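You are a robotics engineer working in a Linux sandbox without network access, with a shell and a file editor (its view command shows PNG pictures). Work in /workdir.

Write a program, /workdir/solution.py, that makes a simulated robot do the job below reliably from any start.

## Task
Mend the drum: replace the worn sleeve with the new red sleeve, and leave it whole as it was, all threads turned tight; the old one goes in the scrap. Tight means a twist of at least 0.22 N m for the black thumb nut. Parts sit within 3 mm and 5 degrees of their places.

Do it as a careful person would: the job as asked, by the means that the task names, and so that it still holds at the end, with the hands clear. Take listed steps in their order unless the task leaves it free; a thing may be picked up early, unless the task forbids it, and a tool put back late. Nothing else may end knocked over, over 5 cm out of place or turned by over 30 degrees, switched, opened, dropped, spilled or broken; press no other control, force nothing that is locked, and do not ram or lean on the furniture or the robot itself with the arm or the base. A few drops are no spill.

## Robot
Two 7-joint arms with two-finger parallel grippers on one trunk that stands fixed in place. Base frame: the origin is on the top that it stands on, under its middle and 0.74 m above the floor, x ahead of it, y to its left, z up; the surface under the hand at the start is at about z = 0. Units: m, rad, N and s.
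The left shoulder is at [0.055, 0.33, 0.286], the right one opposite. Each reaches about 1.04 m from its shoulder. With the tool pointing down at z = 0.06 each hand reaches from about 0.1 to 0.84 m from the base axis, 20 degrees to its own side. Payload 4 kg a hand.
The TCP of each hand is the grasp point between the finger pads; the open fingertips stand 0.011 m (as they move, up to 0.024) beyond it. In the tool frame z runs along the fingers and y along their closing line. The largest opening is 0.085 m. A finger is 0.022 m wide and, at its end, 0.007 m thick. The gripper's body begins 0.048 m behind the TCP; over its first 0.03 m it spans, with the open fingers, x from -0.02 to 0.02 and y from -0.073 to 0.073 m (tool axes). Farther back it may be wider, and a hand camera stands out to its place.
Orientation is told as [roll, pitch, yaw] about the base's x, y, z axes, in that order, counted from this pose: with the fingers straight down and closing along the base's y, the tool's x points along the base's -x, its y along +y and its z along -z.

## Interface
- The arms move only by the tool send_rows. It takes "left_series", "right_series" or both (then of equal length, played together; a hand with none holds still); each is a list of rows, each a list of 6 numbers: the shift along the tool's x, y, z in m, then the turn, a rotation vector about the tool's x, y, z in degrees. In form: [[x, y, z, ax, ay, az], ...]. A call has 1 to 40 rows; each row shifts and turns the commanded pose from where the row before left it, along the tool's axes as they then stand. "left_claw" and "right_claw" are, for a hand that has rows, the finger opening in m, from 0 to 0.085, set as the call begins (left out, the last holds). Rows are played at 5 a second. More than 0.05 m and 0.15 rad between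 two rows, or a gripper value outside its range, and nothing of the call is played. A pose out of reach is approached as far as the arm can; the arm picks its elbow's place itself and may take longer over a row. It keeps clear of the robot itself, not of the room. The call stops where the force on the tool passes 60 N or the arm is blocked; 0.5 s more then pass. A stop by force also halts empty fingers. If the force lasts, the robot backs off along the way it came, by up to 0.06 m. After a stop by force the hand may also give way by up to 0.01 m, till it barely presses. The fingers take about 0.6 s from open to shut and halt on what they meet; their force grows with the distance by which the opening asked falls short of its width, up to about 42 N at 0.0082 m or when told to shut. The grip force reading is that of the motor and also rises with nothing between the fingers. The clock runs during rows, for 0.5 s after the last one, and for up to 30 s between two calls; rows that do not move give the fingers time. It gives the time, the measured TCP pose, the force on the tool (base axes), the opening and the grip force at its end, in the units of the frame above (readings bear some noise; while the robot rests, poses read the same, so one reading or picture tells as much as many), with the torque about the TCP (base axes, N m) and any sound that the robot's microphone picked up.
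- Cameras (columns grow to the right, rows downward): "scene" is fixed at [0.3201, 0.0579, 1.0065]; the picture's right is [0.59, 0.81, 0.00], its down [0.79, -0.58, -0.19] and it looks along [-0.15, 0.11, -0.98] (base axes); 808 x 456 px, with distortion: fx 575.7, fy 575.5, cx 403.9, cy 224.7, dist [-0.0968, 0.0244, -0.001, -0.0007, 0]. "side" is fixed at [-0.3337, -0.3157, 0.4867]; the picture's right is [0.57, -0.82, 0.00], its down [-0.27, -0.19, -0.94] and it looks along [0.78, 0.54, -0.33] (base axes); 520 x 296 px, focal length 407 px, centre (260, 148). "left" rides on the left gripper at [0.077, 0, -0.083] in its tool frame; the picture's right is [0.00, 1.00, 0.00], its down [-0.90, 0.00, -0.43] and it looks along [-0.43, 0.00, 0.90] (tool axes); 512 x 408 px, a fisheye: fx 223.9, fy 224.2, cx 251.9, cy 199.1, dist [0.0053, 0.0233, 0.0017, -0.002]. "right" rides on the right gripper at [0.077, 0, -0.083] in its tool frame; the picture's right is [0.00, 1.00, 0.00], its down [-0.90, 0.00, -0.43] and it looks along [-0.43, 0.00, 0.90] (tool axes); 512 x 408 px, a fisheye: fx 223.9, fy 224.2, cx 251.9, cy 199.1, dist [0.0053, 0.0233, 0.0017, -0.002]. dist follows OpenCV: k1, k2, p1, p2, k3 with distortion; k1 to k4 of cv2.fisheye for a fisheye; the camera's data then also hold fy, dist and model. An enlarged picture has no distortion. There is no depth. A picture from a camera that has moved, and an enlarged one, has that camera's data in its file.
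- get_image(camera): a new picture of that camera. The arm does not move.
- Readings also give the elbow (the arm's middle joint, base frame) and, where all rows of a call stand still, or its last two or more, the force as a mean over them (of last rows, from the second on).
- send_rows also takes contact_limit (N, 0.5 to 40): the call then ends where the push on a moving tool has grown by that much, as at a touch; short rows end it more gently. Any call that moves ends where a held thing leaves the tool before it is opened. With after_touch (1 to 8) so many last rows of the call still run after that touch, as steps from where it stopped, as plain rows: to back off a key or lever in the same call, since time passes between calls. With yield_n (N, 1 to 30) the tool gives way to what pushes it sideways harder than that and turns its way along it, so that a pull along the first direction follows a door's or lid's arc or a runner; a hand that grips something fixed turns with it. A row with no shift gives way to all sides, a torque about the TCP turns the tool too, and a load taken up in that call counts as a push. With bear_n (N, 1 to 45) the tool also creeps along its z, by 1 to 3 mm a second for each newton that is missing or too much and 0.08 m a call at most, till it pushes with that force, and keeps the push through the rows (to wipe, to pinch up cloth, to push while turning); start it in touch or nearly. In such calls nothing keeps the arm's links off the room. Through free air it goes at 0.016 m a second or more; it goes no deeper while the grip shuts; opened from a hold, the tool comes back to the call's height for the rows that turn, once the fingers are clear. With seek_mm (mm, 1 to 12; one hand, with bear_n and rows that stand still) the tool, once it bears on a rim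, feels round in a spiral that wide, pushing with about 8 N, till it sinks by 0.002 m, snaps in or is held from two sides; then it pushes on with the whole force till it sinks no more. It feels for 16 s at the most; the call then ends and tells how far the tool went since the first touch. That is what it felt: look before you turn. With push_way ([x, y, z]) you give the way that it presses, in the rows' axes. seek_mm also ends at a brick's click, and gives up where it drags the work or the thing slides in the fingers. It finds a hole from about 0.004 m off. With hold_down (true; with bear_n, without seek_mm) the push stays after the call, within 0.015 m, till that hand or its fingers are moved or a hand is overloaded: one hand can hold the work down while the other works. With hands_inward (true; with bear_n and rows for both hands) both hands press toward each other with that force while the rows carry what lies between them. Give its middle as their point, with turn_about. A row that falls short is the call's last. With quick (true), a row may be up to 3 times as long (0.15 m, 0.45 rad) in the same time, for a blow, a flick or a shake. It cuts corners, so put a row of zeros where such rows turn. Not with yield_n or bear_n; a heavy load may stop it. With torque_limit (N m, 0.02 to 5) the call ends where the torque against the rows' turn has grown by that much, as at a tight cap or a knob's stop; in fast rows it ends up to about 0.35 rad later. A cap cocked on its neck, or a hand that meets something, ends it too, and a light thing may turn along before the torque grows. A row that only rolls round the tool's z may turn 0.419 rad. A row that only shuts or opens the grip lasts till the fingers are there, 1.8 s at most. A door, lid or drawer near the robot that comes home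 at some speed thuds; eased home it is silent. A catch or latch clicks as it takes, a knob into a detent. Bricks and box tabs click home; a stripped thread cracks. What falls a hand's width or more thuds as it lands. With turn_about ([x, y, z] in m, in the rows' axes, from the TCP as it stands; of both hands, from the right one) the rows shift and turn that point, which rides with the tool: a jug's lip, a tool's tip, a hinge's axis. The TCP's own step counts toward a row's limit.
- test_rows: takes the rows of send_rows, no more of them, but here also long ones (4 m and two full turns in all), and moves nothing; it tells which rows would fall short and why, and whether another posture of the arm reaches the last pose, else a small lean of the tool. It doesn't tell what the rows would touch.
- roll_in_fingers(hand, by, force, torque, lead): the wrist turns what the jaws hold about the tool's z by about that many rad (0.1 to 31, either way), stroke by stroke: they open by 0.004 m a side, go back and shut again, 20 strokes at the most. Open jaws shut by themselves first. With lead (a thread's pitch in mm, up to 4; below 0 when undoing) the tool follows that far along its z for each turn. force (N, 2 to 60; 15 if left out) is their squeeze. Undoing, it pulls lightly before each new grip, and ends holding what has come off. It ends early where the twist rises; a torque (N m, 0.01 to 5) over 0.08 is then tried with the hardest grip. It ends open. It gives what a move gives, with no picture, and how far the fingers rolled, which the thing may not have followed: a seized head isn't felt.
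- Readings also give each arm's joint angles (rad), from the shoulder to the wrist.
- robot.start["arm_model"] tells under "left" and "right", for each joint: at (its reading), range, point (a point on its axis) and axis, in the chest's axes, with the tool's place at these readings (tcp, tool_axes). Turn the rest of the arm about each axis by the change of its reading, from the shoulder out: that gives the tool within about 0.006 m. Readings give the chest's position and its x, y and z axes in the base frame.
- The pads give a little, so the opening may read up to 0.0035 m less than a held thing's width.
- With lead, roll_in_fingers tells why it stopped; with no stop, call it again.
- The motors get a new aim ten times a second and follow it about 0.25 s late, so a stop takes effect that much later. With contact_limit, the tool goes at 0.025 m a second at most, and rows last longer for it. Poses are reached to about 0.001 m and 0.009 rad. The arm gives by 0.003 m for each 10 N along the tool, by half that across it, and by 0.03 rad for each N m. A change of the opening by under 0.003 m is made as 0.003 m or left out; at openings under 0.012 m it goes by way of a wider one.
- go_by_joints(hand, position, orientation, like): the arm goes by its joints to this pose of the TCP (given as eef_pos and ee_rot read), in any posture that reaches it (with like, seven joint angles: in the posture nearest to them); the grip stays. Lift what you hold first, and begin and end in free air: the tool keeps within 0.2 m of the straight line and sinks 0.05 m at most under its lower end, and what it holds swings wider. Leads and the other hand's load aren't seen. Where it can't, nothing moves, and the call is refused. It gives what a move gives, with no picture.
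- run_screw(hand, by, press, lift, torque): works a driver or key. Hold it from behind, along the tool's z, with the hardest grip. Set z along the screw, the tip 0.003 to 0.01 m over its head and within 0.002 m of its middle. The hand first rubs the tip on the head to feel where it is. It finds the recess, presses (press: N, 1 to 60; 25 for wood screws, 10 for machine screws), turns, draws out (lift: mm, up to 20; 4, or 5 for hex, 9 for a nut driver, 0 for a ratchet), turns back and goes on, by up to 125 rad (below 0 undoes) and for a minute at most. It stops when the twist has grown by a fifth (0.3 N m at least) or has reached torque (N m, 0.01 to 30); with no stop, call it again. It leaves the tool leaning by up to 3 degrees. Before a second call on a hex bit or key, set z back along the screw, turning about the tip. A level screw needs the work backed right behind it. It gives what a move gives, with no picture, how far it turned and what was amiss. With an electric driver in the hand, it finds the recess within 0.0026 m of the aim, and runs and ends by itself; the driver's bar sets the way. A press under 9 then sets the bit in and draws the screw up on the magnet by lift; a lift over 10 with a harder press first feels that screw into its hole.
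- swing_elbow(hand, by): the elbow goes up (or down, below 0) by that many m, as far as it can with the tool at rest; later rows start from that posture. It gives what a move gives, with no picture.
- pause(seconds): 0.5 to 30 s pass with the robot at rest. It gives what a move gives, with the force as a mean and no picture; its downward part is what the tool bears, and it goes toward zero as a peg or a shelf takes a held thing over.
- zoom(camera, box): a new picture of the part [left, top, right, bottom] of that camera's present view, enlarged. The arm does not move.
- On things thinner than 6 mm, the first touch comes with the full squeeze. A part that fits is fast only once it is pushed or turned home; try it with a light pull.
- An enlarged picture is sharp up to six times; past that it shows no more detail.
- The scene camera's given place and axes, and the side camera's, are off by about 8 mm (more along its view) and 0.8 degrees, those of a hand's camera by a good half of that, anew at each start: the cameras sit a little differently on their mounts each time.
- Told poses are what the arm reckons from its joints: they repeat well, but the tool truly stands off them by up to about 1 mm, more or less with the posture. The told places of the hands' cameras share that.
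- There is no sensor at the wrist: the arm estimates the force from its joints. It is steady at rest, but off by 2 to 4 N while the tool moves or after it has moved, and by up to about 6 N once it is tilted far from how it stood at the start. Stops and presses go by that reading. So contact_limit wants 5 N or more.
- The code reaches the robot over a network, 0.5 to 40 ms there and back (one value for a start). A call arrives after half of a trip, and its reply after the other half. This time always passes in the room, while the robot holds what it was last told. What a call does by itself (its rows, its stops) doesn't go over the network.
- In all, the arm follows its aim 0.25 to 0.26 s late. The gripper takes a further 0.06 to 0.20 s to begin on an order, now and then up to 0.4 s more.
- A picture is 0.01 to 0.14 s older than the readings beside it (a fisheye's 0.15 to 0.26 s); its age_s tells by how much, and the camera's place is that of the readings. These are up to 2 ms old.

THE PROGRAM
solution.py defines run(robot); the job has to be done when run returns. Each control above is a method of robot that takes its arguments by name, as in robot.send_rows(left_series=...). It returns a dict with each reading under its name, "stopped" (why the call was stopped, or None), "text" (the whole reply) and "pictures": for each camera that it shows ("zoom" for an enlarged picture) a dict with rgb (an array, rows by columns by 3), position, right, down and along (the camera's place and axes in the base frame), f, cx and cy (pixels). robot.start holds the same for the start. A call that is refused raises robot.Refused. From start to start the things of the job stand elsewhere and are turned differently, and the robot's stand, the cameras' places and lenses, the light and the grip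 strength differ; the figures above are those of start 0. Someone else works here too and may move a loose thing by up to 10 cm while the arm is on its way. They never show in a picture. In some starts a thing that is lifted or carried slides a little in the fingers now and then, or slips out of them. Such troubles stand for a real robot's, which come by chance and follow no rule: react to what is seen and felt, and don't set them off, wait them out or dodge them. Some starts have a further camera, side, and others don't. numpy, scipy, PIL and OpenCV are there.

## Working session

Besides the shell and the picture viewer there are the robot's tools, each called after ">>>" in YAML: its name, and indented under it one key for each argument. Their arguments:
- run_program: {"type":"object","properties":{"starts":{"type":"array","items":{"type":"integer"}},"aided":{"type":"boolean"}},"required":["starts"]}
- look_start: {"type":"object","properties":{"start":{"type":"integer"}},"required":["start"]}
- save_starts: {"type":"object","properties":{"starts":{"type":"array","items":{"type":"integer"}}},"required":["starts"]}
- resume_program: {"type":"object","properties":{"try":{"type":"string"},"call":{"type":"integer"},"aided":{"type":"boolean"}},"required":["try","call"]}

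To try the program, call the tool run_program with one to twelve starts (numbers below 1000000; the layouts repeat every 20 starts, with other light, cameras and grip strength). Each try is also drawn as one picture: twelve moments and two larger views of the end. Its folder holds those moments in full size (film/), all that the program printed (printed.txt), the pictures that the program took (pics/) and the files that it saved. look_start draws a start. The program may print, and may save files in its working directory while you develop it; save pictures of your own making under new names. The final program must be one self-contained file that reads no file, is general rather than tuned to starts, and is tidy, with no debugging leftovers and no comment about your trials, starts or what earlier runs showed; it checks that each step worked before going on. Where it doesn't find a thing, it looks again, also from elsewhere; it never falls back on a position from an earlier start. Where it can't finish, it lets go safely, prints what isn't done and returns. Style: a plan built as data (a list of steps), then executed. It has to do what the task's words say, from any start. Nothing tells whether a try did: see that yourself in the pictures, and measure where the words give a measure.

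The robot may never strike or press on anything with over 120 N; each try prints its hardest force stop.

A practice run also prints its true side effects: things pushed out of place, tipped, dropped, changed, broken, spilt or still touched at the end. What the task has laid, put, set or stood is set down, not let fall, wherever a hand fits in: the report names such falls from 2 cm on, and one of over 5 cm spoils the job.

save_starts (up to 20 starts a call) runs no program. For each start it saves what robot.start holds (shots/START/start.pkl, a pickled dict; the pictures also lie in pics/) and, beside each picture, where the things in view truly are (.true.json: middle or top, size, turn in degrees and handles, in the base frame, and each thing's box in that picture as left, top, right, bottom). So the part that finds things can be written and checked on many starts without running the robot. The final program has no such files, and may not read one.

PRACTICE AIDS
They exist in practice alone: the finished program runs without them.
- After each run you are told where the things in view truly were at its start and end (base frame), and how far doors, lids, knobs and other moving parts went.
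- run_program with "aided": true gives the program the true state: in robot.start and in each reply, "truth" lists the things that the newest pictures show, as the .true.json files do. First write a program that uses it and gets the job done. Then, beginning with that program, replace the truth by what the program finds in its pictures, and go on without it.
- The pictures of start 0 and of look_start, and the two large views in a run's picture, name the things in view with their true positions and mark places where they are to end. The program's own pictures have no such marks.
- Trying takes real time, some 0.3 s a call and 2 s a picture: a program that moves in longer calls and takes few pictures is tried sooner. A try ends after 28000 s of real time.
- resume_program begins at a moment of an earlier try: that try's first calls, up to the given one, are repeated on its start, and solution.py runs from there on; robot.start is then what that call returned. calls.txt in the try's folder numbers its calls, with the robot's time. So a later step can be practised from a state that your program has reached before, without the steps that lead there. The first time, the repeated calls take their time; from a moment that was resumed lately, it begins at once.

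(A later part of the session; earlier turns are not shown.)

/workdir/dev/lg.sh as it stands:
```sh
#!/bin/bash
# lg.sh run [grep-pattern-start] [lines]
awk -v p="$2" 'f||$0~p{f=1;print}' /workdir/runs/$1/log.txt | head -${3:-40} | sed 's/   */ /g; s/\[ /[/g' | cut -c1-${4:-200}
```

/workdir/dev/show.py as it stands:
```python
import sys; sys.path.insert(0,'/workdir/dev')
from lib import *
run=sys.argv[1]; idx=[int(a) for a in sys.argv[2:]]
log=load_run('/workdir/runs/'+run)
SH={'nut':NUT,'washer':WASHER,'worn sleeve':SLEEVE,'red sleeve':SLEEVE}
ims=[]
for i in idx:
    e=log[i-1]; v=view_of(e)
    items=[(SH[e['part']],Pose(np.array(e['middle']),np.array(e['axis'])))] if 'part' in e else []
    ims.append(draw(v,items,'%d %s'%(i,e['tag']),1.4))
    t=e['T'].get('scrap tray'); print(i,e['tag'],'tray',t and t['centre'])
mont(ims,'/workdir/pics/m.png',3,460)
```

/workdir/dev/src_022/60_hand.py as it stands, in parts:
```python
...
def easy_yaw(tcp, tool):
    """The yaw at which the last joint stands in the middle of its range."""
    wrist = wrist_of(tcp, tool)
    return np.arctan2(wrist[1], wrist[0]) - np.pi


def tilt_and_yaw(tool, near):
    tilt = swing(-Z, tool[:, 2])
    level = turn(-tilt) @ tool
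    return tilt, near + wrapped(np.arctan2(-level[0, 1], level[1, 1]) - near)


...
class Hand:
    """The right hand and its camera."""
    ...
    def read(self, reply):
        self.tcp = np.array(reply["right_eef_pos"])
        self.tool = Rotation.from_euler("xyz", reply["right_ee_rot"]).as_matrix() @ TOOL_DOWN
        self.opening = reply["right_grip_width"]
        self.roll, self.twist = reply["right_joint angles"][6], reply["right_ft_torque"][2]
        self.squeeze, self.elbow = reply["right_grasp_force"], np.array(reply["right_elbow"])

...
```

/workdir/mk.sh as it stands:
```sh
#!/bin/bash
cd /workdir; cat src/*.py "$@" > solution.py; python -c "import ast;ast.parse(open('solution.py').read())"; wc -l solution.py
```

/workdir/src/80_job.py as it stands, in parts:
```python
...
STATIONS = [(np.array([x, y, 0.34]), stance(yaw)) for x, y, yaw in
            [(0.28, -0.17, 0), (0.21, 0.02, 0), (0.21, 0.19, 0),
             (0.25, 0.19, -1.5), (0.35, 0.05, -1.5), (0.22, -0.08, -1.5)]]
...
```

>>> run_program:
  starts: [15,18,31,33,37,22,25,28]
  aided: true

```text
start 15: the program ran to its end; ended at 941 s after 521 calls; force stops 0; side effects: none; picture: runs/023_start15/film.png
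truly, at the start (base frame, m): red sleeve middle [0.092, -0.077, 0.038], turned 151.0 degrees; clamp washer middle [0.275, 0.11, 0.107], turned -90.0 degrees; black thumb nut middle [0.275, 0.11, 0.125], turned -90.0 degrees; worn sleeve middle [0.275, 0.11, 0.062], turned -90.0 degrees; scrap top [0.232, 0.307, 0.004], turned -107.0 degrees; leaflet middle [0.455, 0.178, 0.133], turned -88.0 degrees; wide green sleeve middle [0.315, -0.11, 0.038], turned 90.0 degrees; red cone ring middle [0.315, -0.27, 0.012], turned -90.0 degrees; domed knob middle [0.245, -0.27, 0.016], turned 90.0 degrees; scrap tray middle [0.232, 0.307, 0.015], turned -107.0 degrees; label barrel middle [0.315, -0.34, 0.015], turned -90.0 degrees
truly, at the end (base frame, m): red sleeve middle [0.275, 0.11, 0.062], turned 48.0 degrees; clamp washer middle [0.275, 0.11, 0.107], turned -60.0 degrees; black thumb nut middle [0.275, 0.11, 0.133], turned 104.0 degrees; worn sleeve middle [0.231, 0.305, 0.042], turned -176.0 degrees; scrap top [0.232, 0.307, 0.004], turned -107.0 degrees; leaflet middle [0.456, 0.178, 0.133], turned -89.0 degrees; scrap tray middle [0.232, 0.307, 0.015], turned -107.0 degrees; wide green sleeve middle [0.315, -0.11, 0.038], turned 90.0 degrees; domed knob middle [0.245, -0.27, 0.016], turned 90.0 degrees; red cone ring middle [0.315, -0.27, 0.012], turned -90.0 degrees
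put the worn sleeve in the scrap: dropped for practice
put the worn sleeve in the scrap: something is in the way of the fingers at the worn sleeve
put the worn sleeve in the scrap: the place in the tray keeps changing
put the worn sleeve in the scrap: the place in the tray keeps changing
slide the red sleeve on: dropped for practice
The drum has its new sleeve, and the worn one is in the scrap.
t 941.0 pics 162

start 18: the program ran to its end; ended at 737 s after 396 calls; force stops 0; side effects: none; picture: runs/023_start18/film.png
truly, at the start (base frame, m): red sleeve middle [0.232, 0.014, 0.038], turned 40.0 degrees; clamp washer middle [0.275, 0.11, 0.107], turned -90.0 degrees; black thumb nut middle [0.275, 0.11, 0.125], turned -90.0 degrees; worn sleeve middle [0.275, 0.11, 0.062], turned -90.0 degrees; scrap top [0.21, 0.259, 0.004], turned -94.0 degrees; leaflet middle [0.5, 0.032, 0.133], turned -89.0 degrees; wide green sleeve middle [0.315, -0.11, 0.038], turned 90.0 degrees; scrap tray middle [0.21, 0.259, 0.015], turned -94.0 degrees
truly, at the end (base frame, m): red sleeve middle [0.276, 0.11, 0.062], turned 50.0 degrees; clamp washer middle [0.276, 0.11, 0.107], turned -90.0 degrees; black thumb nut middle [0.275, 0.11, 0.133], turned 5.0 degrees; worn sleeve middle [0.21, 0.26, 0.042], turned -87.0 degrees; scrap top [0.21, 0.259, 0.004], turned -94.0 degrees; scrap tray middle [0.21, 0.259, 0.015], turned -94.0 degrees; leaflet middle [0.5, 0.032, 0.133], turned -89.0 degrees; wide green sleeve middle [0.315, -0.11, 0.038], turned 90.0 degrees; domed knob middle [0.245, -0.27, 0.016], turned 90.0 degrees; red cone ring middle [0.315, -0.27, 0.012], turned -90.0 degrees
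put the worn sleeve in the scrap: dropped for practice
slide the red sleeve on: dropped for practice
put the nut on its stud: dropped for practice
The drum has its new sleeve, and the worn one is in the scrap.
t 736.5 pics 112

start 31: the program crashed; ended at 729 s after 376 calls; force stops 0; side effects: drum new is still touched; picture: runs/023_start31/film.png
truly, at the start (base frame, m): red sleeve middle [0.222, -0.141, 0.038], turned 99.0 degrees; clamp washer middle [0.202, -0.046, 0.107], turned -135.0 degrees; black thumb nut middle [0.202, -0.046, 0.125], turned -135.0 degrees; worn sleeve middle [0.202, -0.046, 0.062], turned -135.0 degrees; scrap top [0.257, 0.12, 0.004], turned -103.0 degrees; leaflet middle [0.362, -0.216, 0.133], turned -134.0 degrees; scrap tray middle [0.257, 0.12, 0.015], turned -103.0 degrees
truly, at the end (base frame, m): rubber core middle [0.202, -0.047, 0.062], turned -135.0 degrees; red sleeve middle [0.129, 0.159, 0.205], turned 41.0 degrees; clamp washer middle [0.388, 0.066, 0.007], turned -45.0 degrees; black thumb nut middle [0.119, 0.07, 0.012], turned 28.0 degrees; worn sleeve middle [0.26, 0.12, 0.042], turned -135.0 degrees; scrap top [0.257, 0.12, 0.004], turned -103.0 degrees; scrap tray middle [0.257, 0.12, 0.015], turned -103.0 degrees; wide green sleeve middle [0.073, -0.23, 0.038], turned 45.0 degrees
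set the washer aside: dropped for practice
slide the red sleeve on: dropped for practice
slide the red sleeve on: something is in the way of the fingers at the red sleeve
slide the red sleeve on: something is in the way of the fingers at the red sleeve
t 728.4 pics 111
Traceback (most recent call last):
  File "solution.py", line 1555, in run
    try: _run(_Spy(robot))
         ~~~~^^^^^^^^^^^^^
  File "solution.py", line 1477, in run
    if not perform(job, *step):
           ~~~~~~~^^^^^^^^^^^^
  File "solution.py", line 1567, in perform
    return _perform2(job,title,*a)
  File "solution.py", line 1546, in perform
    _JOB[0]=job; _say('==',title); return _perform(job,title,*a)
                                          ~~~~~~~~^^^^^^^^^^^^^^
  File "solution.py", line 1466, in perform
    action(job, *arguments)
    ~~~~~~^^^^^^^^^^^^^^^^^
  File "solution.py", line 1315, in put
    if self.set_down(goal) and goal == where:
       ~~~~~~~~~~~~~^^^^^^
  File "solution.py", line 1276, in set_down
    part, goal = self.held, self.carry(where)
                            ~~~~~~~~~~^^^^^^^
  File "solution.py", line 1223, in carry
    if where == ON_DRUM or self.still_there(where, at_height(landing.pose.middle, 0)):
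                           ~~~~~~~~~~~~~~~~^^^^^^^^^^^^^^^^^^^^^^^^^^^^^^^^^^^^^^^^^^
  File "solution.py", line 1515, in g
    r=f(self,*a,**k)
  File "solution.py", line 1235, in still_there
    colours = view.colours(ground[view.sees(ground)])
  File "solution.py", line 260, in colours
    return sample(self.light, self.project(points))
  File "solution.py", line 230, in sample
    values = cv2.remap(image, padded, None, cv2.INTER_LINEAR)
cv2.error: OpenCV(4.12.0) /io/opencv/modules/imgproc/src/imgwarp.cpp:1703: error: (-215:Assertion failed) !_map1.empty() in function 'remap'

start 33: the program ran to its end; ended at 846 s after 455 calls; force stops 0; side effects: none; picture: runs/023_start33/film.png
truly, at the start (base frame, m): red sleeve middle [0.054, -0.112, 0.038], turned -42.0 degrees; clamp washer middle [0.202, -0.046, 0.107], turned -135.0 degrees; black thumb nut middle [0.202, -0.046, 0.125], turned -135.0 degrees; worn sleeve middle [0.202, -0.046, 0.062], turned -135.0 degrees; scrap top [0.251, 0.153, 0.004], turned -160.0 degrees; leaflet middle [0.36, -0.134, 0.133], turned -143.0 degrees; scrap tray middle [0.251, 0.153, 0.015], turned -160.0 degrees; wide green sleeve middle [0.074, -0.23, 0.038], turned 45.0 degrees
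truly, at the end (base frame, m): red sleeve middle [0.202, -0.046, 0.062], turned -78.0 degrees; clamp washer middle [0.201, -0.046, 0.107], turned -152.0 degrees; black thumb nut middle [0.202, -0.046, 0.133], turned 58.0 degrees; worn sleeve middle [0.253, 0.156, 0.042], turned -135.0 degrees; scrap top [0.251, 0.153, 0.004], turned -160.0 degrees; leaflet middle [0.36, -0.134, 0.133], turned -143.0 degrees; wide green sleeve middle [0.074, -0.23, 0.038], turned 45.0 degrees; scrap tray middle [0.251, 0.153, 0.015], turned -160.0 degrees; domed knob middle [-0.088, -0.293, 0.016], turned 45.0 degrees; red cone ring middle [-0.039, -0.343, 0.012], turned -135.0 degrees
set the nut aside: dropped for practice
set the washer aside: dropped for practice
set the washer aside: something is in the way of the fingers at the washer
slide the red sleeve on: dropped for practice
put the washer back: stopped in row 5 (right hand): the held thing left the tool; the commanded pose is now the measured one
The drum has its new sleeve, and the worn one is in the scrap.
t 845.8 pics 129

start 37: the program crashed; ended at 664 s after 344 calls; force stops 0; side effects: drum nut is still touched; picture: runs/023_start37/film.png
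truly, at the start (base frame, m): red sleeve middle [0.09, -0.064, 0.038], turned -152.0 degrees; clamp washer middle [0.202, -0.046, 0.107], turned -135.0 degrees; black thumb nut middle [0.202, -0.046, 0.125], turned -135.0 degrees; worn sleeve middle [0.202, -0.046, 0.062], turned -135.0 degrees; scrap top [0.332, 0.115, 0.004], turned -126.0 degrees; leaflet middle [0.351, -0.199, 0.133], turned -132.0 degrees; scrap tray middle [0.332, 0.115, 0.015], turned -126.0 degrees; wide green sleeve middle [0.074, -0.23, 0.038], turned 45.0 degrees
truly, at the end (base frame, m): red sleeve middle [0.201, -0.046, 0.062], turned -124.0 degrees; clamp washer middle [0.202, -0.046, 0.107], turned -60.0 degrees; black thumb nut middle [0.191, 0.085, 0.177], turned 0.0 degrees; worn sleeve middle [0.334, 0.115, 0.042], turned -105.0 degrees; scrap top [0.332, 0.115, 0.004], turned -126.0 degrees; scrap tray middle [0.332, 0.115, 0.015], turned -126.0 degrees; leaflet middle [0.351, -0.199, 0.133], turned -132.0 degrees; wide green sleeve middle [0.074, -0.23, 0.038], turned 45.0 degrees
set the nut aside: dropped for practice
put the nut on its stud: dropped for practice
t 663.7 pics 90
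Traceback (most recent call last):
  File "solution.py", line 1555, in run
    try: _run(_Spy(robot))
         ~~~~^^^^^^^^^^^^^
  File "solution.py", line 1477, in run
    if not perform(job, *step):
           ~~~~~~~^^^^^^^^^^^^
  File "solution.py", line 1567, in perform
    return _perform2(job,title,*a)
  File "solution.py", line 1546, in perform
    _JOB[0]=job; _say('==',title); return _perform(job,title,*a)
                                          ~~~~~~~~^^^^^^^^^^^^^^
  File "solution.py", line 1466, in perform
    action(job, *arguments)
    ~~~~~~^^^^^^^^^^^^^^^^^
  File "solution.py", line 1315, in put
    if self.set_down(goal) and goal == where:
       ~~~~~~~~~~~~~^^^^^^
  File "solution.py", line 1276, in set_down
    part, goal = self.held, self.carry(where)
                            ~~~~~~~~~~^^^^^^^
  File "solution.py", line 1223, in carry
    if where == ON_DRUM or self.still_there(where, at_height(landing.pose.middle, 0)):
                           ~~~~~~~~~~~~~~~~^^^^^^^^^^^^^^^^^^^^^^^^^^^^^^^^^^^^^^^^^^
  File "solution.py", line 1515, in g
    r=f(self,*a,**k)
  File "solution.py", line 1235, in still_there
    colours = view.colours(ground[view.sees(ground)])
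  File "solution.py", line 260, in colours
    return sample(self.light, self.project(points))
  File "solution.py", line 230, in sample
    values = cv2.remap(image, padded, None, cv2.INTER_LINEAR)
cv2.error: OpenCV(4.12.0) /io/opencv/modules/imgproc/src/imgwarp.cpp:1703: error: (-215:Assertion failed) !_map1.empty() in function 'remap'

start 22: the program ran to its end; ended at 873 s after 480 calls; force stops 0; side effects: none; picture: runs/023_start22/film.png
truly, at the start (base frame, m): red sleeve middle [0.261, -0.033, 0.038], turned 10.0 degrees; clamp washer middle [0.275, 0.11, 0.107], turned -90.0 degrees; black thumb nut middle [0.275, 0.11, 0.125], turned -90.0 degrees; worn sleeve middle [0.275, 0.11, 0.062], turned -90.0 degrees; scrap top [0.194, 0.262, 0.004], turned -81.0 degrees; leaflet middle [0.469, 0.046, 0.133], turned -93.0 degrees; wide green sleeve middle [0.315, -0.11, 0.038], turned 90.0 degrees; scrap tray middle [0.194, 0.262, 0.015], turned -81.0 degrees; red cone ring middle [0.315, -0.27, 0.012], turned -90.0 degrees; domed knob middle [0.245, -0.27, 0.016], turned 90.0 degrees
truly, at the end (base frame, m): rubber core middle [0.275, 0.111, 0.062], turned -89.0 degrees; red sleeve middle [0.261, -0.033, 0.038], turned 10.0 degrees; clamp washer middle [0.254, 0.048, 0.013], turned 18.0 degrees; black thumb nut middle [0.145, 0.112, 0.012], turned 168.0 degrees; worn sleeve middle [0.275, 0.111, 0.062], turned -89.0 degrees; scrap top [0.194, 0.262, 0.004], turned -81.0 degrees; wide green sleeve middle [0.315, -0.11, 0.038], turned 90.0 degrees; leaflet middle [0.469, 0.046, 0.133], turned -93.0 degrees; scrap tray middle [0.194, 0.262, 0.015], turned -81.0 degrees; domed knob middle [0.245, -0.27, 0.016], turned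 90.0 degrees; red cone ring middle [0.315, -0.27, 0.012], turned -90.0 degrees
set the washer aside: dropped for practice
set the washer aside: the washer is no longer where it was
set the washer aside: the washer is not to be seen
set the washer aside: something is in the way of the fingers at the washer
set the washer aside: the washer is no longer where it was
set the washer aside: the washer is not to be seen
set the washer aside: the washer is no longer where it was
set the washer aside: the washer is not to be seen
set the washer aside: the washer is not to be seen
Not done: set the washer aside; put the worn sleeve in the scrap; slide the red sleeve on; put the washer back; put the nut on its stud
t 872.6 pics 179

start 25: the program ran to its end; ended at 779 s after 437 calls; force stops 0; side effects: none; picture: runs/023_start25/film.png
truly, at the start (base frame, m): red sleeve middle [0.324, -0.038, 0.038], turned 106.0 degrees; clamp washer middle [0.375, 0.16, 0.107], turned -90.0 degrees; black thumb nut middle [0.375, 0.16, 0.125], turned -90.0 degrees; worn sleeve middle [0.375, 0.16, 0.062], turned -90.0 degrees; scrap top [0.382, 0.339, 0.004], turned -71.0 degrees; wide green sleeve middle [0.415, -0.06, 0.038], turned 90.0 degrees; leaflet middle [0.572, 0.075, 0.133], turned -90.0 degrees; scrap tray middle [0.382, 0.339, 0.015], turned -71.0 degrees; domed knob middle [0.345, -0.22, 0.016], turned 90.0 degrees; red cone ring middle [0.415, -0.22, 0.012], turned -90.0 degrees
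truly, at the end (base frame, m): rubber core middle [0.375, 0.16, 0.062], turned -90.0 degrees; red sleeve middle [0.375, 0.16, 0.062], turned 107.0 degrees; clamp washer middle [0.407, 0.026, 0.007], turned 175.0 degrees; black thumb nut middle [0.244, 0.16, 0.012], turned 172.0 degrees; worn sleeve middle [0.379, 0.339, 0.042], turned -90.0 degrees; scrap top [0.382, 0.339, 0.004], turned -71.0 degrees; wide green sleeve middle [0.415, -0.06, 0.038], turned 90.0 degrees; domed knob middle [0.345, -0.22, 0.016], turned 90.0 degrees; red cone ring middle [0.415, -0.22, 0.012], turned -90.0 degrees; brown foot ring middle [0.345, -0.29, 0.011], turned -90.0 degrees; label barrel middle [0.415, -0.29, 0.015], turned -90.0 degrees; leaflet middle [0.572, 0.075, 0.133], turned -90.0 degrees
put the washer back: dropped for practice
put the washer back: the washer has not come to rest on the drum
put the washer back: stopped in row 5 (right hand): the held thing left the tool; the commanded pose is now the measured one
put the washer back: out of reach
put the washer back: out of reach
put the washer back: out of reach
put the washer back: out of reach
put the washer back: out of reach
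put the washer back: out of reach
let go safely: out of reach
let go safely: out of reach
let go safely: out of reach
let go safely: out of reach
let go safely: out of reach
let go safely: out of reach
let go safely: out of reach
let go safely: out of reach
let go safely: out of reach
Not done: put the washer back; put the nut on its stud
t 779.2 pics 107

start 28: the program ran to its end; ended at 965 s after 531 calls; force stops 0; side effects: none; picture: runs/023_start28/film.png
truly, at the start (base frame, m): red sleeve middle [0.245, 0.163, 0.038], turned 160.0 degrees; clamp washer middle [0.325, 0.11, 0.107], turned -90.0 degrees; black thumb nut middle [0.325, 0.11, 0.125], turned -90.0 degrees; worn sleeve middle [0.325, 0.11, 0.062], turned -90.0 degrees; scrap top [0.383, 0.285, 0.004], turned -78.0 degrees; leaflet middle [0.575, 0.096, 0.133], turned -89.0 degrees; wide green sleeve middle [0.365, -0.11, 0.038], turned 90.0 degrees; scrap tray middle [0.383, 0.285, 0.015], turned -78.0 degrees; red cone ring middle [0.365, -0.27, 0.012], turned -90.0 degrees; domed knob middle [0.295, -0.27, 0.016], turned 90.0 degrees
truly, at the end (base frame, m): red sleeve middle [0.326, 0.111, 0.062], turned -45.0 degrees; clamp washer middle [0.325, 0.111, 0.107], turned -166.0 degrees; black thumb nut middle [0.325, 0.11, 0.133], turned 111.0 degrees; worn sleeve middle [0.381, 0.283, 0.042], turned -75.0 degrees; scrap top [0.383, 0.285, 0.004], turned -78.0 degrees; scrap tray middle [0.383, 0.285, 0.015], turned -78.0 degrees; leaflet middle [0.575, 0.096, 0.133], turned -89.0 degrees; wide green sleeve middle [0.373, -0.129, 0.038], turned 87.0 degrees; domed knob middle [0.295, -0.27, 0.016], turned 90.0 degrees; red cone ring middle [0.365,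 -0.27, 0.012], turned -90.0 degrees
put the worn sleeve in the scrap: dropped for practice
slide the red sleeve on: the red sleeve is no longer where it was
slide the red sleeve on: dropped for practice
put the washer back: stopped in row 1 (right hand): the held thing left the tool; the commanded pose is now the measured one
put the nut on its stud: dropped for practice
put the nut on its stud: stopped in row 11 (right hand): the held thing left the tool; the commanded pose is now the measured one
The drum has its new sleeve, and the worn one is in the scrap.
t 964.8 pics 156
```

```bash
cd /workdir && f(){ sed 's/   */ /g; s/\[ /[/g' | cut -c1-${1:-170}; }; for s in 33 28 25; do echo "=== $s"; grep -B7 -A3 "TROUBLE Slipped stopped" runs/023_start$s/log.txt | f; done; echo; grep -A14 "TROUBLE Slipped stopped" runs/023_start25/log.txt | tail -11 | f 230
```

```text
=== 33
 729.0 glance washer pic 105 q 0.73 world [119.3 94.6 6.1] tilt 0.1 true [118. 95. 7.] 0
 731.0 #379 send 6 pos [121.1 95.8 55. ] F [-0.8 -0.3 0.4] Tz -0.02 w 58.0 g 0 el 0.12 -0.06 0.60 limit=7 
 733.3 #380 send 9 pos [120.7 96.6 24.4] F [-0.6 -0.1 0.2] Tz -0.04 w 58.0 g 0 el 0.13 -0.04 0.58 limit=7 
 734.4 #381 send 3 pos [120.5 96.6 25.5] F [-1.1 0.1 0.1] Tz -0.06 w 58.0 g 0 el 0.13 -0.04 0.58 
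 736.1 #382 send 5 pos [120.5 96.6 25.5] F [-1. 0.1 0.4] Tz -0.07 w 42.8 g 39 el 0.13 -0.04 0.58 _claw=0.035 
 736.1 gauge washer pic 106 q 0.84 hold [1.2 0.7 19.9] tilt -11.8 world [118.9 93.9 5.8] foot -1.4 true [118. 95. 7.] 0
 737.6 #384 send 16 pos [121.1 97.2 73.4] F [-1.5 0.8 1.6] Tz -0.02 w 35.5 g 0 el 0.12 -0.07 0.61 stopped in row 5 (right hand): the held thing left the tool; the command
 737.6 !! TROUBLE Slipped stopped in row 5 (right hand): the held thing left the tool; the commanded pose is now the measured one
 739.3 #385 send 5 pos [121.1 97.1 73.3] F [-1.9 0. 1.1] Tz 0.0 w 58.5 g 0 el 0.12 -0.07 0.61 _claw=0.0579 
 741.8 #386 send 10 pos [120.8 96.8 190.3] F [-1.1 -0.2 1.1] Tz -0.02 w 58.5 g 0 el 0.11 -0.12 0.65 
 744.5 #387 send 11 pos [209.2 -49.6 272.6] F [-2.1 -0.5 -1.2] Tz -0.07 w 58.5 g 0 el 0.10 -0.29 0.70 
=== 28
 742.4 #385 send 6 pos [311.3 -25.9 53.8] F [1.8 0.3 -2.9] Tz 0.13 w 58.0 g 0 el 0.22 -0.15 0.63 limit=7 
 744.7 #386 send 9 pos [310.3 -25.3 23.8] F [1.3 0.2 -1.6] Tz 0.11 w 58.0 g 0 el 0.23 -0.14 0.62 limit=7 
 745.8 #387 send 3 pos [310.7 -26. 23.7] F [1.1 0.8 -1.5] Tz 0.1 w 58.0 g 0 el 0.23 -0.14 0.62 
 747.7 #388 send 5 pos [310.7 -25.9 23.7] F [0.9 0.7 -1.3] Tz 0.1 w 42.8 g 41 el 0.23 -0.14 0.62 _claw=0.035 
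 747.7 gauge washer pic 110 q 0.83 hold [-0.1 -0.7 16.7] tilt -0.4 world [310.6 -26.6 7. ] foot -0.2 true [311. -25. 7.] 0
 749.3 #390 send 4 pos [310.6 -26.2 71.2] F [0.5 -0.6 -2.9] Tz -0.03 w 43.2 g 0 el 0.21 -0.17 0.64 
 749.9 #391 send 2 pos [311.3 -26.1 70.7] F [0.6 -2.6 -3.7] Tz -0.02 w 34.8 g 0 el 0.22 -0.17 0.64 stopped in row 1 (right hand): the held thing left the tool; the comman
 749.9 !! TROUBLE Slipped stopped in row 1 (right hand): the held thing left the tool; the commanded pose is now the measured one
 751.6 #392 send 5 pos [311.2 -26.1 70.7] F [0.4 -2.4 -4.3] Tz -0.01 w 57.6 g 0 el 0.22 -0.17 0.64 _claw=0.0579 
 754.1 #393 send 10 pos [311.2 -25.5 189.7] F [1. 0.4 -2.3] Tz 0.0 w 57.6 g 0 el 0.16 -0.23 0.68 
 756.6 #394 send 10 pos [280.5 -170.1 340.5] F [1.4 -0.2 -2.2] Tz 0.01 w 57.6 g 0 el 0.03 -0.35 0.70 
--
 884.6 glance nut pic 139 q 0.83 world [420. -64.8 16.5] tilt 89.8 true [421. -63. 17.] 90
 886.5 #480 send 6 pos [413.1 -56.3 56. ] F [3.3 -1.3 -0.6] Tz -0.29 w 48.8 g 0 el 0.13 -0.01 0.55 limit=7 
 888.6 #481 send 8 pos [412.4 -56.1 26.4] F [1.4 -1.1 -0.5] Tz -0.07 w 48.8 g 0 el 0.14 0.00 0.53 limit=7 
 889.7 #482 send 3 pos [412.4 -56. 26.5] F [1.3 -1.1 -0.5] Tz -0.07 w 48.8 g 0 el 0.14 0.00 0.53 
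 891.6 #483 send 5 pos [412.4 -56. 26.5] F [1.2 -0.9 -0.3] Tz -0.05 w 33.6 g 42 el 0.14 0.00 0.53 _claw=0 
 891.6 gauge nut pic 140 q 0.83 hold [-3.1 -0.6 15.4] tilt 51.0 world [419.5 -65.5 16.3] foot -0.6 true [420. -63. 17.] 90
 894.3 #485 send 16 pos [413.2 -56.3 147.7] F [3. -1.6 -1.2] Tz -0.34 w 3.2 g 2 el 0.12 -0.06 0.61 stopped in row 11 (right hand): the held thing left the tool; the comma
 894.3 !! TROUBLE Slipped stopped in row 11 (right hand): the held thing left the tool; the commanded pose is now the measured one
 896.4 #486 send 5 pos [413.3 -56.2 147.6] F [2.8 -1.6 -1.4] Tz -0.34 w 48.4 g 0 el 0.12 -0.06 0.61 _claw=0.0486 
 897.9 #487 send 5 pos [412.9 -55.8 190.3] F [4. 0.2 -1.6] Tz -0.43 w 48.4 g 0 el 0.11 -0.09 0.63 
 901.2 #488 send 14 pos [280.9 -170.5 340.1] F [0.3 -0.8 -2. ] Tz -0.04 w 48.4 g 0 el 0.04 -0.37 0.71 
=== 25
 726.7 glance washer pic 106 q 0.70 world [370. 29.6 21.4] tilt 89.9 true [369. 30. 21.] 90
 728.6 #384 send 6 pos [368.3 30.3 62.1] F [0.1 -1.3 2.8] Tz 0.03 w 57.6 g 0 el 0.24 -0.13 0.61 limit=7 
 730.8 #385 send 8 pos [368.4 30.2 31.7] F [0.8 -1.3 0.3] Tz 0.02 w 57.6 g 0 el 0.24 -0.11 0.60 limit=7 
 731.9 #386 send 3 pos [367.9 31.3 32.8] F [2.3 -1.3 0.9] Tz -0.08 w 57.6 g 0 el 0.24 -0.11 0.60 
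 733.6 #387 send 5 pos [367.4 30.8 32.4] F [2.4 -0.3 0.8] Tz 0.0 w 41.1 g 29 el 0.24 -0.11 0.60 _claw=0.035 
 733.6 gauge washer pic 107 q 0.78 hold [0.4 -0.5 12.3] tilt 102.0 world [370.5 30.5 20.5] foot -1.0 true [369. 31. 21.] 90
 735.2 #389 send 16 pos [367.3 29.6 79.8] F [1.9 -0.6 0.4] Tz -0.17 w 35.7 g 0 el 0.24 -0.15 0.62 stopped in row 5 (right hand): the held thing left the tool; the command
 735.2 !! TROUBLE Slipped stopped in row 5 (right hand): the held thing left the tool; the commanded pose is now the measured one
 736.9 #390 send 5 pos [367.3 29.7 79.7] F [2.3 -0.4 0.6] Tz -0.13 w 58.5 g 0 el 0.24 -0.15 0.62 _claw=0.0579 
 739.4 #391 send 10 pos [367.7 29.8 190.6] F [1.3 -1.7 1.8] Tz -0.13 w 58.5 g 0 el 0.20 -0.20 0.66 
 743.1 #392 send 15 pos [320.6 -77.2 270.7] F [1.3 -0.2 1.9] Tz -0.01 w 58.5 g 0 el 0.31 -0.38 0.62 

 743.9 #393 swin 0 pos [320.4 -77.2 270.9] F [2.3 -0.4 2.2] Tz -0.07 w 58.5 g 0 el 0.31 -0.38 0.62 by=0.1 right hand out of reach, approached as far as the arm can: row 1
 744.7 #394 swin 0 pos [320.3 -77.2 270.8] F [2.3 -0.4 2.2] Tz -0.07 w 58.5 g 0 el 0.31 -0.38 0.62 by=0.1 right hand out of reach, approached as far as the arm can: row 1
 746.2 #395 send 15 pos [305.8 -106.2 290.9] F [1.8 0.4 1.3] Tz -0.11 w 58.5 g 0 el 0.44 -0.34 0.46 right hand out of reach, approached as far as the arm can: row 5 (row 5: joint 6, 7 at its end (1 is at the shoulder); short by 0.
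 746.2 !! TROUBLE Trouble out of reach
 747.1 #396 swin 0 pos [305.7 -106.1 291.1] F [1.8 0.4 1.3] Tz -0.1 w 58.5 g 0 el 0.44 -0.34 0.46 by=0.1 right hand out of reach, approached as far as the arm can: row 1
 747.9 #397 swin 0 pos [305.7 -106.1 291.1] F [1.7 0.4 1.3] Tz -0.12 w 58.5 g 0 el 0.44 -0.34 0.46 by=0.1 right hand out of reach, approached as far as the arm can: row 1
 748.6 #398 send 12 pos [304.6 -106.1 290.9] F [1.4 0.7 1.5] Tz -0.16 w 58.5 g 0 el 0.44 -0.34 0.46 right hand out of reach, approached as far as the arm can: row 1 (row 1: joint 6, 7 at its end (1 is at the shoulder); short by 0.
 748.6 !! TROUBLE Trouble out of reach
 749.4 #399 swin 0 pos [304.7 -106.2 290.8] F [1.4 0.7 1.5] Tz -0.15 w 58.5 g 0 el 0.44 -0.34 0.46 by=0.1 right hand out of reach, approached as far as the arm can: row 1
 750.2 #400 swin 0 pos [304.7 -106.2 290.9] F [1.3 0.6 1.6] Tz -0.16 w 58.5 g 0 el 0.44 -0.34 0.46 by=0.1 right hand out of reach, approached as far as the arm can: row 1
 751.0 #401 send 12 pos [304. -106.6 291. ] F [0.8 -0.8 0.5] Tz -0.04 w 58.5 g 0 el 0.44 -0.34 0.46 right hand out of reach, approached as far as the arm can: row 1 (row 1: joint 6, 7 at its end (1 is at the shoulder); short by 0.
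```

```bash
cd /workdir && f(){ sed 's/   */ /g; s/\[ /[/g' | cut -c1-${1:-170}; }; grep -v " send \| swin \|go_b\|test_rows" runs/023_start22/log.txt | awk '/DROP/{f=1} f' | grep -v "NONE" | f | head -30; echo; grep -v " send \| swin \|go_b\|test_rows" runs/023_start15/log.txt | awk '/DROP/{f=1} f' | f 130 | head -32
```

```text
 358.3 ## DROP washer [260.8 94.4 173.6]
 359.6 !! TROUBLE Slipped dropped for practice
 384.4 examine washer pic 42 q 0.53 world [255.4 45.5 17.7] tilt 21.1 true [254. 48. 13.] 159 [255. 40. 0.]
 410.1 examine washer pic 49 q 0.50 world [511.8 -279.8 21.7] tilt 107.9 true [254. 48. 13.] 159 [535. -270. 0.]
 434.4 grip washer cost 10.25 yaw -4.74 lean -25
 447.8 !! TROUBLE Trouble the washer is no longer where it was
 480.7 examine washer pic 66 q 0.52 world [255.1 44.8 13.9] tilt 20.0 true [254. 48. 13.] 159 [255. 40. 0.]
 522.8 !! TROUBLE Missing the washer is not to be seen
 546.4 examine washer pic 87 q 0.82 world [254.7 45.3 12.9] tilt 159.9 true [254. 48. 13.] 159 [250. 35. 0.]
 546.4 grip washer cost 13.08 yaw -1.56 lean -25
 556.2 glance washer pic 88 q 0.49 world [254.5 46.6 12.9] tilt 159.9 true [254. 48. 13.] 159
 580.5 !! TROUBLE Trouble something is in the way of the fingers at the washer
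 580.5 grip washer cost 42.66 yaw -1.60 lean -38
 588.8 !! TROUBLE Trouble the washer is no longer where it was
 617.3 examine washer pic 104 q 0.51 world [255.5 44.3 15.3] tilt 1.6 true [254. 48. 13.] 159 [250. 40. 0.]
 666.4 !! TROUBLE Missing the washer is not to be seen
 693.0 examine washer pic 127 q 0.81 world [254.7 45.5 13. ] tilt 159.8 true [254. 48. 13.] 159 [255. 30. 0.]
 727.6 grip washer cost 42.46 yaw -1.56 lean -38
 738.6 !! TROUBLE Trouble the washer is no longer where it was
 766.1 examine washer pic 147 q 0.56 world [255.3 45.2 14. ] tilt 20.4 true [254. 48. 13.] 159 [255. 40. 0.]
 809.4 !! TROUBLE Missing the washer is not to be seen
 834.0 examine washer pic 169 q 0.80 world [254.9 45.2 12.1] tilt 163.0 true [254. 48. 13.] 159 [255. 30. 0.]
 869.8 !! TROUBLE Missing the washer is not to be seen
 869.8 == let go safely

 408.7 ## DROP worn sleeve [261.3 175.8 202.2]
 410.2 !! TROUBLE Slipped dropped for practice
 438.3 examine worn sleeve pic 50 q 0.68 world [333.5 223.7 21.6] tilt 89.8 true [333. 224. 21.] 90 [330. 250. 0.]
 438.3 grip worn sleeve cost 38.25 yaw -1.78 lean 38
 450.5 glance worn sleeve pic 51 q 0.76 world [332.5 223.9 21.7] tilt 89.8 true [333. 224. 21.] 90
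 475.8 !! TROUBLE Trouble something is in the way of the fingers at the worn sleeve
 475.8 grip worn sleeve cost 33.68 yaw -1.79 lean 25
 485.9 glance worn sleeve pic 58 q 0.78 world [334. 223.5 21.7] tilt 90.2 true [335. 223. 21.] 90
 492.6 gauge worn sleeve pic 59 q 0.87 hold [19.7 -1.1 18.8] tilt -64.1 world [334.7 224.6 21.3] foot -0.6 true [336. 225. 21.] 90
 496.5 gauge worn sleeve pic 60 q 0.82 hold [19.4 -1. 18.9] tilt -64.2 world [334.2 224.2 186.3] foot 164.4 true [335. 224. 187.] 
 496.5 landing cost 2.13 yaw -1.83 lean 26 [230. 305. 25.5] tilt 90
 499.1 gauge worn sleeve pic 61 q 0.87 hold [19.5 -1.3 18.7] tilt -64.4 world [229.7 304.3 187.3] foot 165.6 true [231. 304. 187.]
 520.7 still_there in the tray False
 520.7 landing cost 2.13 yaw -1.83 lean 26 [230. 305. 25.5] tilt 90
 526.8 gauge worn sleeve pic 69 q 0.86 hold [19.6 -0.8 19. ] tilt -64.0 world [228.7 305.9 188. ] foot 166.5 true [230. 306. 188.]
 548.3 still_there in the tray False
 548.3 landing cost 2.16 yaw -1.83 lean 26 [230. 305. 25.5] tilt 90
 554.5 gauge worn sleeve pic 77 q 0.87 hold [19.8 -1.1 19.1] tilt -60.4 world [227.2 306.3 187.3] foot 163.6 true [228. 306. 187.]
 578.0 still_there in the tray False
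 578.0 !! TROUBLE Trouble the place in the tray keeps changing
 578.0 landing cost 2.50 yaw -1.57 lean 30 [230. 305. 25.5] tilt 90
 584.0 gauge worn sleeve pic 85 q 0.88 hold [19.6 -1. 20.8] tilt -51.3 world [226.9 306.1 186.1] foot 159.0 true [228. 306. 186.] 
 605.5 still_there in the tray False
 605.5 landing cost 3.56 yaw -1.57 lean 39 [230. 305. 25.5] tilt 90
 611.6 gauge worn sleeve pic 93 q 0.80 hold [19.9 -0.9 21.5] tilt -49.7 world [227.5 306.2 187.3] foot 164.9 true [228. 306. 188.]
 633.2 still_there in the tray False
 633.2 landing cost 3.86 yaw -1.83 lean 40 [230. 305. 25.5] tilt 90
 639.3 gauge worn sleeve pic 101 q 0.83 hold [20.7 -1.1 18. ] tilt -42.5 world [226.6 303.7 190.8] foot 164.9 true [228. 305. 188.
 660.9 still_there in the tray False
 660.9 !! TROUBLE Trouble the place in the tray keeps changing
 660.9 landing cost 2.74 yaw -4.45 lean -43 [230. 305. 41.5] tilt 0
 668.8 gauge worn sleeve pic 109 q 0.85 hold [18.9 0.7 22. ] tilt -43.6 world [224.8 308.6 201.7] foot 163.8 true [226. 308. 202.]
```

```bash
cd /workdir && f(){ sed 's/   */ /g; s/\[ /[/g' | cut -c1-${1:-170}; }; grep " glance " runs/023_start22/log.txt | tail -4 | f;  dev/lg.sh 023_start22 "^ 546.4 grip" 9 150; grep "grip \|landing" runs/023_start25/log.txt | tail -4; python dev/show.py 023_start22 $(grep " glance " runs/023_start22/log.txt | tail -4 | sed 's/.*pic \([0-9]*\).*/\1/') 87 42 >/dev/null
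```

```text
 447.8 glance washer pic 57 q 0.37 NONE true [254. 48. 13.] 159
 556.2 glance washer pic 88 q 0.49 world [254.5 46.6 12.9] tilt 159.9 true [254. 48. 13.] 159
 588.8 glance washer pic 95 q 0.35 NONE true [254. 48. 13.] 159
 738.6 glance washer pic 138 q 0.44 NONE true [254. 48. 13.] 159
 664.8  landing cost 12.13 yaw -3.41 lean 12 [370.   30.   21.4] tilt 90
 683.7  grip washer cost 0.12 yaw -3.41 lean 12
 700.6  landing cost 12.13 yaw -3.41 lean 12 [370.   30.   21.4] tilt 90
 720.7  grip washer cost 0.12 yaw -3.41 lean 12
```

View /workdir/pics/m.png

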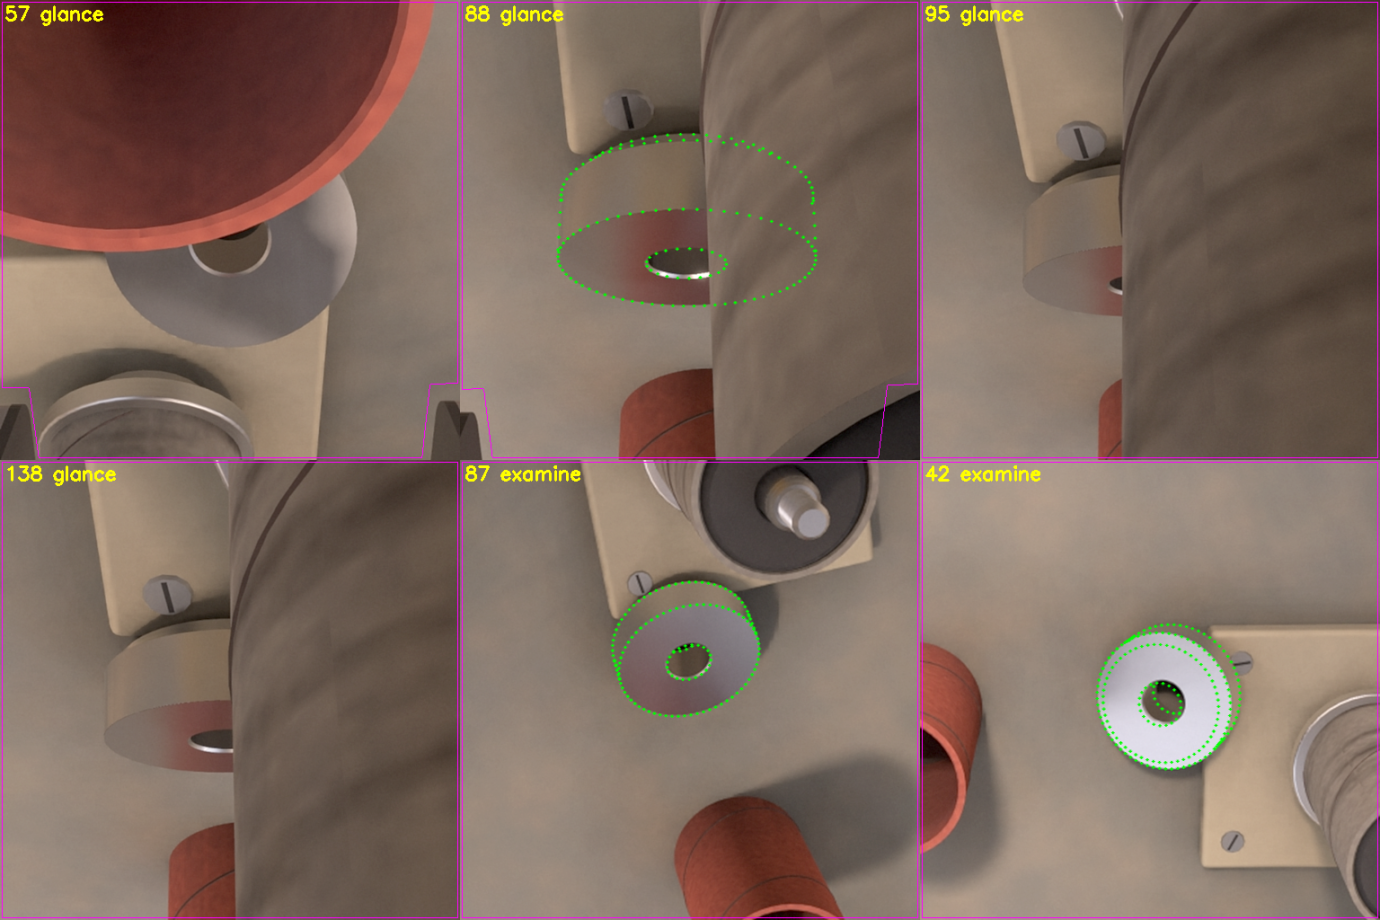

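```bash
cd /workdir && f(){ sed 's/   */ /g; s/\[ /[/g' | cut -c1-${1:-170}; }; grep -v " send \| swin \|go_b\| gauge" runs/023_start25/log.txt | awk '/DROP/{f=1} f' | f 175 | head -32; grep -n "" runs/023_start25/calls.txt | sed -n '389,396p' | cut -c1-200; cat dev/fk.py | head -40
```

```text
 486.8 ## DROP washer [337.4 120. 171.5]
 488.1 !! TROUBLE Slipped dropped for practice
 516.7 examine washer pic 65 q 0.82 world [110.6 122.9 7.3] tilt 179.1 true [109. 122. 7.] 180 [110. 120. 0.]
 516.7 grip washer cost 0.88 yaw -2.09 lean -38
 527.0 glance washer pic 66 q 0.79 world [109.9 123. 7.2] tilt 179.3 true [109. 122. 7.] 180
 538.3 landing cost 13.68 yaw -2.88 lean 52 [370. 30. 21.4] tilt 90
 552.0 still_there on the bench True
 567.0 glance washer pic 73 q 0.69 world [372.8 22. 21.5] tilt 90.0 true [371. 22. 21.] 90
 569.7 grip washer cost 1.23 yaw -2.88 lean 25
 578.5 glance washer pic 74 q 0.66 world [372.8 21.2 21.5] tilt 90.0 true [371. 22. 21.] 90
 589.5 landing cost 12.44 yaw -3.40 lean 27 [370. 30. 21.4] tilt 90
 592.0 still_there on the bench True
 606.8 glance washer pic 81 q 0.69 world [370.2 30.4 21.4] tilt 90.0 true [369. 31. 21.] 90
 609.5 test_rows right hand would fall short: row 5, 6, 7, 8, 9, 10, 11, 12, 13, 14 (row 5: joint 6, 7 at its end (1 is at the shoulder); short by 0.001 m and 0.384 rad; anoth
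 609.5 grip washer cost 0.12 yaw -3.40 lean 12
 615.5 glance washer pic 82 q 0.69 world [370. 30.3 21.4] tilt 89.9 true [369. 31. 21.] 90
 627.0 landing cost 12.12 yaw -3.40 lean 12 [370. 30. 21.4] tilt 90
 628.5 still_there on the bench True
 644.9 glance washer pic 89 q 0.69 world [371.4 29.6 21.4] tilt 90.0 true [370. 30. 21.] 90
 647.6 test_rows right hand would fall short: row 5, 6, 7, 8, 9, 10, 11, 12, 13, 14 (row 5: joint 6, 7 at its end (1 is at the shoulder); short by 0.002 m and 0.419 rad; anoth
 647.6 grip washer cost 0.12 yaw -3.40 lean 12
 653.5 glance washer pic 90 q 0.69 world [371.4 29.8 21.5] tilt 89.9 true [370. 30. 21.] 90
 664.8 landing cost 12.13 yaw -3.41 lean 12 [370. 30. 21.4] tilt 90
 666.3 still_there on the bench True
 681.0 glance washer pic 97 q 0.70 world [370.5 31. 21.6] tilt 89.9 true [370. 32. 22.] 90
 681.0 !! TROUBLE Trouble the washer has not come to rest on the drum
 683.7 test_rows right hand would fall short: row 5, 6, 7, 8, 9, 10, 11, 12, 13, 14 (row 5: joint 6, 7 at its end (1 is at the shoulder); short by 0.002 m and 0.401 rad; anoth
 683.7 grip washer cost 0.12 yaw -3.41 lean 12
 689.7 glance washer pic 98 q 0.69 world [370.8 31. 21.6] tilt 89.9 true [370. 32. 22.] 90
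 700.6 landing cost 12.13 yaw -3.41 lean 12 [370. 30. 21.4] tilt 90
 702.1 still_there on the bench True
 718.0 glance washer pic 105 q 0.70 world [370.1 29.7 21.4] tilt 90.0 true [369. 30. 21.] 90
389:389 735.2 s send_rows
390:390 736.9 s send_rows
391:391 739.4 s send_rows
392:392 743.1 s send_rows
393:393 743.9 s swing_elbow
394:394 744.7 s swing_elbow
395:395 746.2 s send_rows
396:396 747.1 s swing_elbow
import sys; sys.path.insert(0,'/workdir/dev')
from base import *
import json
def fk(model,q,chest):
    R=np.eye(3); t=np.zeros(3); pts=[]
    for a0,a,p,ax in zip(model['at'],q,model['point'],model['axis']):
        p=np.array(p); pts.append(R@p+t+chest)
        Q=Rot.from_rotvec(np.array(ax)/np.linalg.norm(ax)*(a-a0)).as_matrix()
        t=t+R@(p-Q@p); R=R@Q
    return R@model['tcp']+t+chest, R@np.array(model['tool_axes']).T, np.array(pts)
if __name__=='__main__':
  for s in range(20):
    st=pickle.load(open(f'shots/{s}/start.pkl','rb')); m=st['arm_model']['left']; q=np.array(st['left_joint angles']); c=np.array(st['chest position'])
    turned=s in (11,13,14,17); n=np.array([.707,.707,0]) if turned else np.array([0,1,0]); wall=0.49 if s in (0,5) else 0.44
    q1=0.6*q[0]; q7=np.clip(q[6],-2.4,2.4)
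    legs=[q,np.array([q1,0,q1-0.8,1.3,0,1.7,q7]),np.array([q1,0,q1-0.8,0.8,0,0.6,q7])]
    worst=9; low=9; ymin=9
    for a,b in zip(legs,legs[1:]):
        for u in np.linspace(0,1,20):
            p,R,pts=fk(m,a+(b-a)*u,c)
            hand=[p+R@v for v in ([0,.05,0.01],[0,-.05,0.01],[0,.075,-.06],[0,-.075,-.06],[.1,0,-.08],[-.065,0,-.08])]
            worst=min(worst,wall-max(np.max(pts[2:]@n)+0.05,np.max(np.array(hand)@n))); low=min(low,p[2])
        print(p.round(2),end=' ')
    p0,R,pts=fk(m,q,c)
    print(s,'clear',round(worst,3),'start',round(wall-np.max(pts[2:]@n)-0.05,3),'low',round(low-p0[2],3),np.abs(R-R0).max().round(3))
```

```bash
cd /workdir && cat > dev/e10.py <<'E'

def run(robot):
    np.set_printoptions(precision=2,suppress=True,linewidth=200)
    h=Hand.__new__(Hand); h.robot=robot; h.read(robot.start); h.aim=h.tool
    def show(tag,r=None):
        r=r or robot.pause(seconds=0.5); h.read(r)
        e=easy_yaw(h.tcp,h.tool)
        print(tag,h.tcp,np.array(r['right_joint angles']),'el',h.elbow,'yaw-easy %.2f'%(tilt_and_yaw(h.tool,e)[1]-e),r['stopped'])
    show('start')
    rows=h.rows([STATIONS[0]],0.03,0.13)
    print(robot.test_rows(right_series=rows[:40])['text'][:300])
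    for piece in np.array_split(rows,6):
        r=robot.send_rows(right_series=piece.tolist()); show('  ',r)
    r=robot.go_by_joints(hand='right',position=[0.375,0.033,0.351],orientation=[0,0,0],like=[0.848,0.407,-0.01,1.201,0.005,1.532,2.285]); show('reset',r); print(r['text'][:200])
E
./mk.sh dev/e10.py; python - <<'E'
import pickle,numpy as np
np.set_printoptions(precision=2,suppress=True,linewidth=200)
for s in range(0,20,3):
    st=pickle.load(open(f'/workdir/shots/{s}/start.pkl','rb')); print(s,np.array(st['right_eef_pos']),np.array(st['right_ee_rot']),np.array(st['right_joint angles']))
print(np.array(st['arm_model']['right']['range']))
E
```

```text
1495 solution.py
0 [0.38 0.03 0.35] [0. 0. 0.] [ 0.85  0.41 -0.01  1.2   0.01  1.53  2.29]
3 [ 0.37 -0.05  0.33] [0. 0. 0.] [ 0.6   0.28 -0.18  1.47  0.05  1.4   2.36]
6 [ 0.46 -0.05  0.37] [ 0. -0. -0.] [ 0.51  0.43 -0.18  1.11  0.08  1.6   2.47]
9 [ 0.46 -0.06  0.38] [0. 0. 0.] [ 0.42  0.41 -0.29  1.11  0.12  1.64  2.46]
12 [ 0.38 -0.03  0.29] [0. 0. 0.] [ 0.69  0.33 -0.09  1.51  0.03  1.3   2.35]
15 [0.38 0.01 0.29] [0. 0. 0.] [ 0.8   0.38 -0.02  1.43  0.01  1.33  2.32]
18 [0.37 0.04 0.38] [0. 0. 0.] [ 0.88  0.41  0.03  1.11 -0.01  1.62  2.29]
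[[-3.05  3.05]
 [-2.2   2.2 ]
 [-3.05  3.05]
 [ 0.03  2.53]
 [-3.05  3.05]
 [-2.04  2.04]
 [-3.05  3.05]]
```

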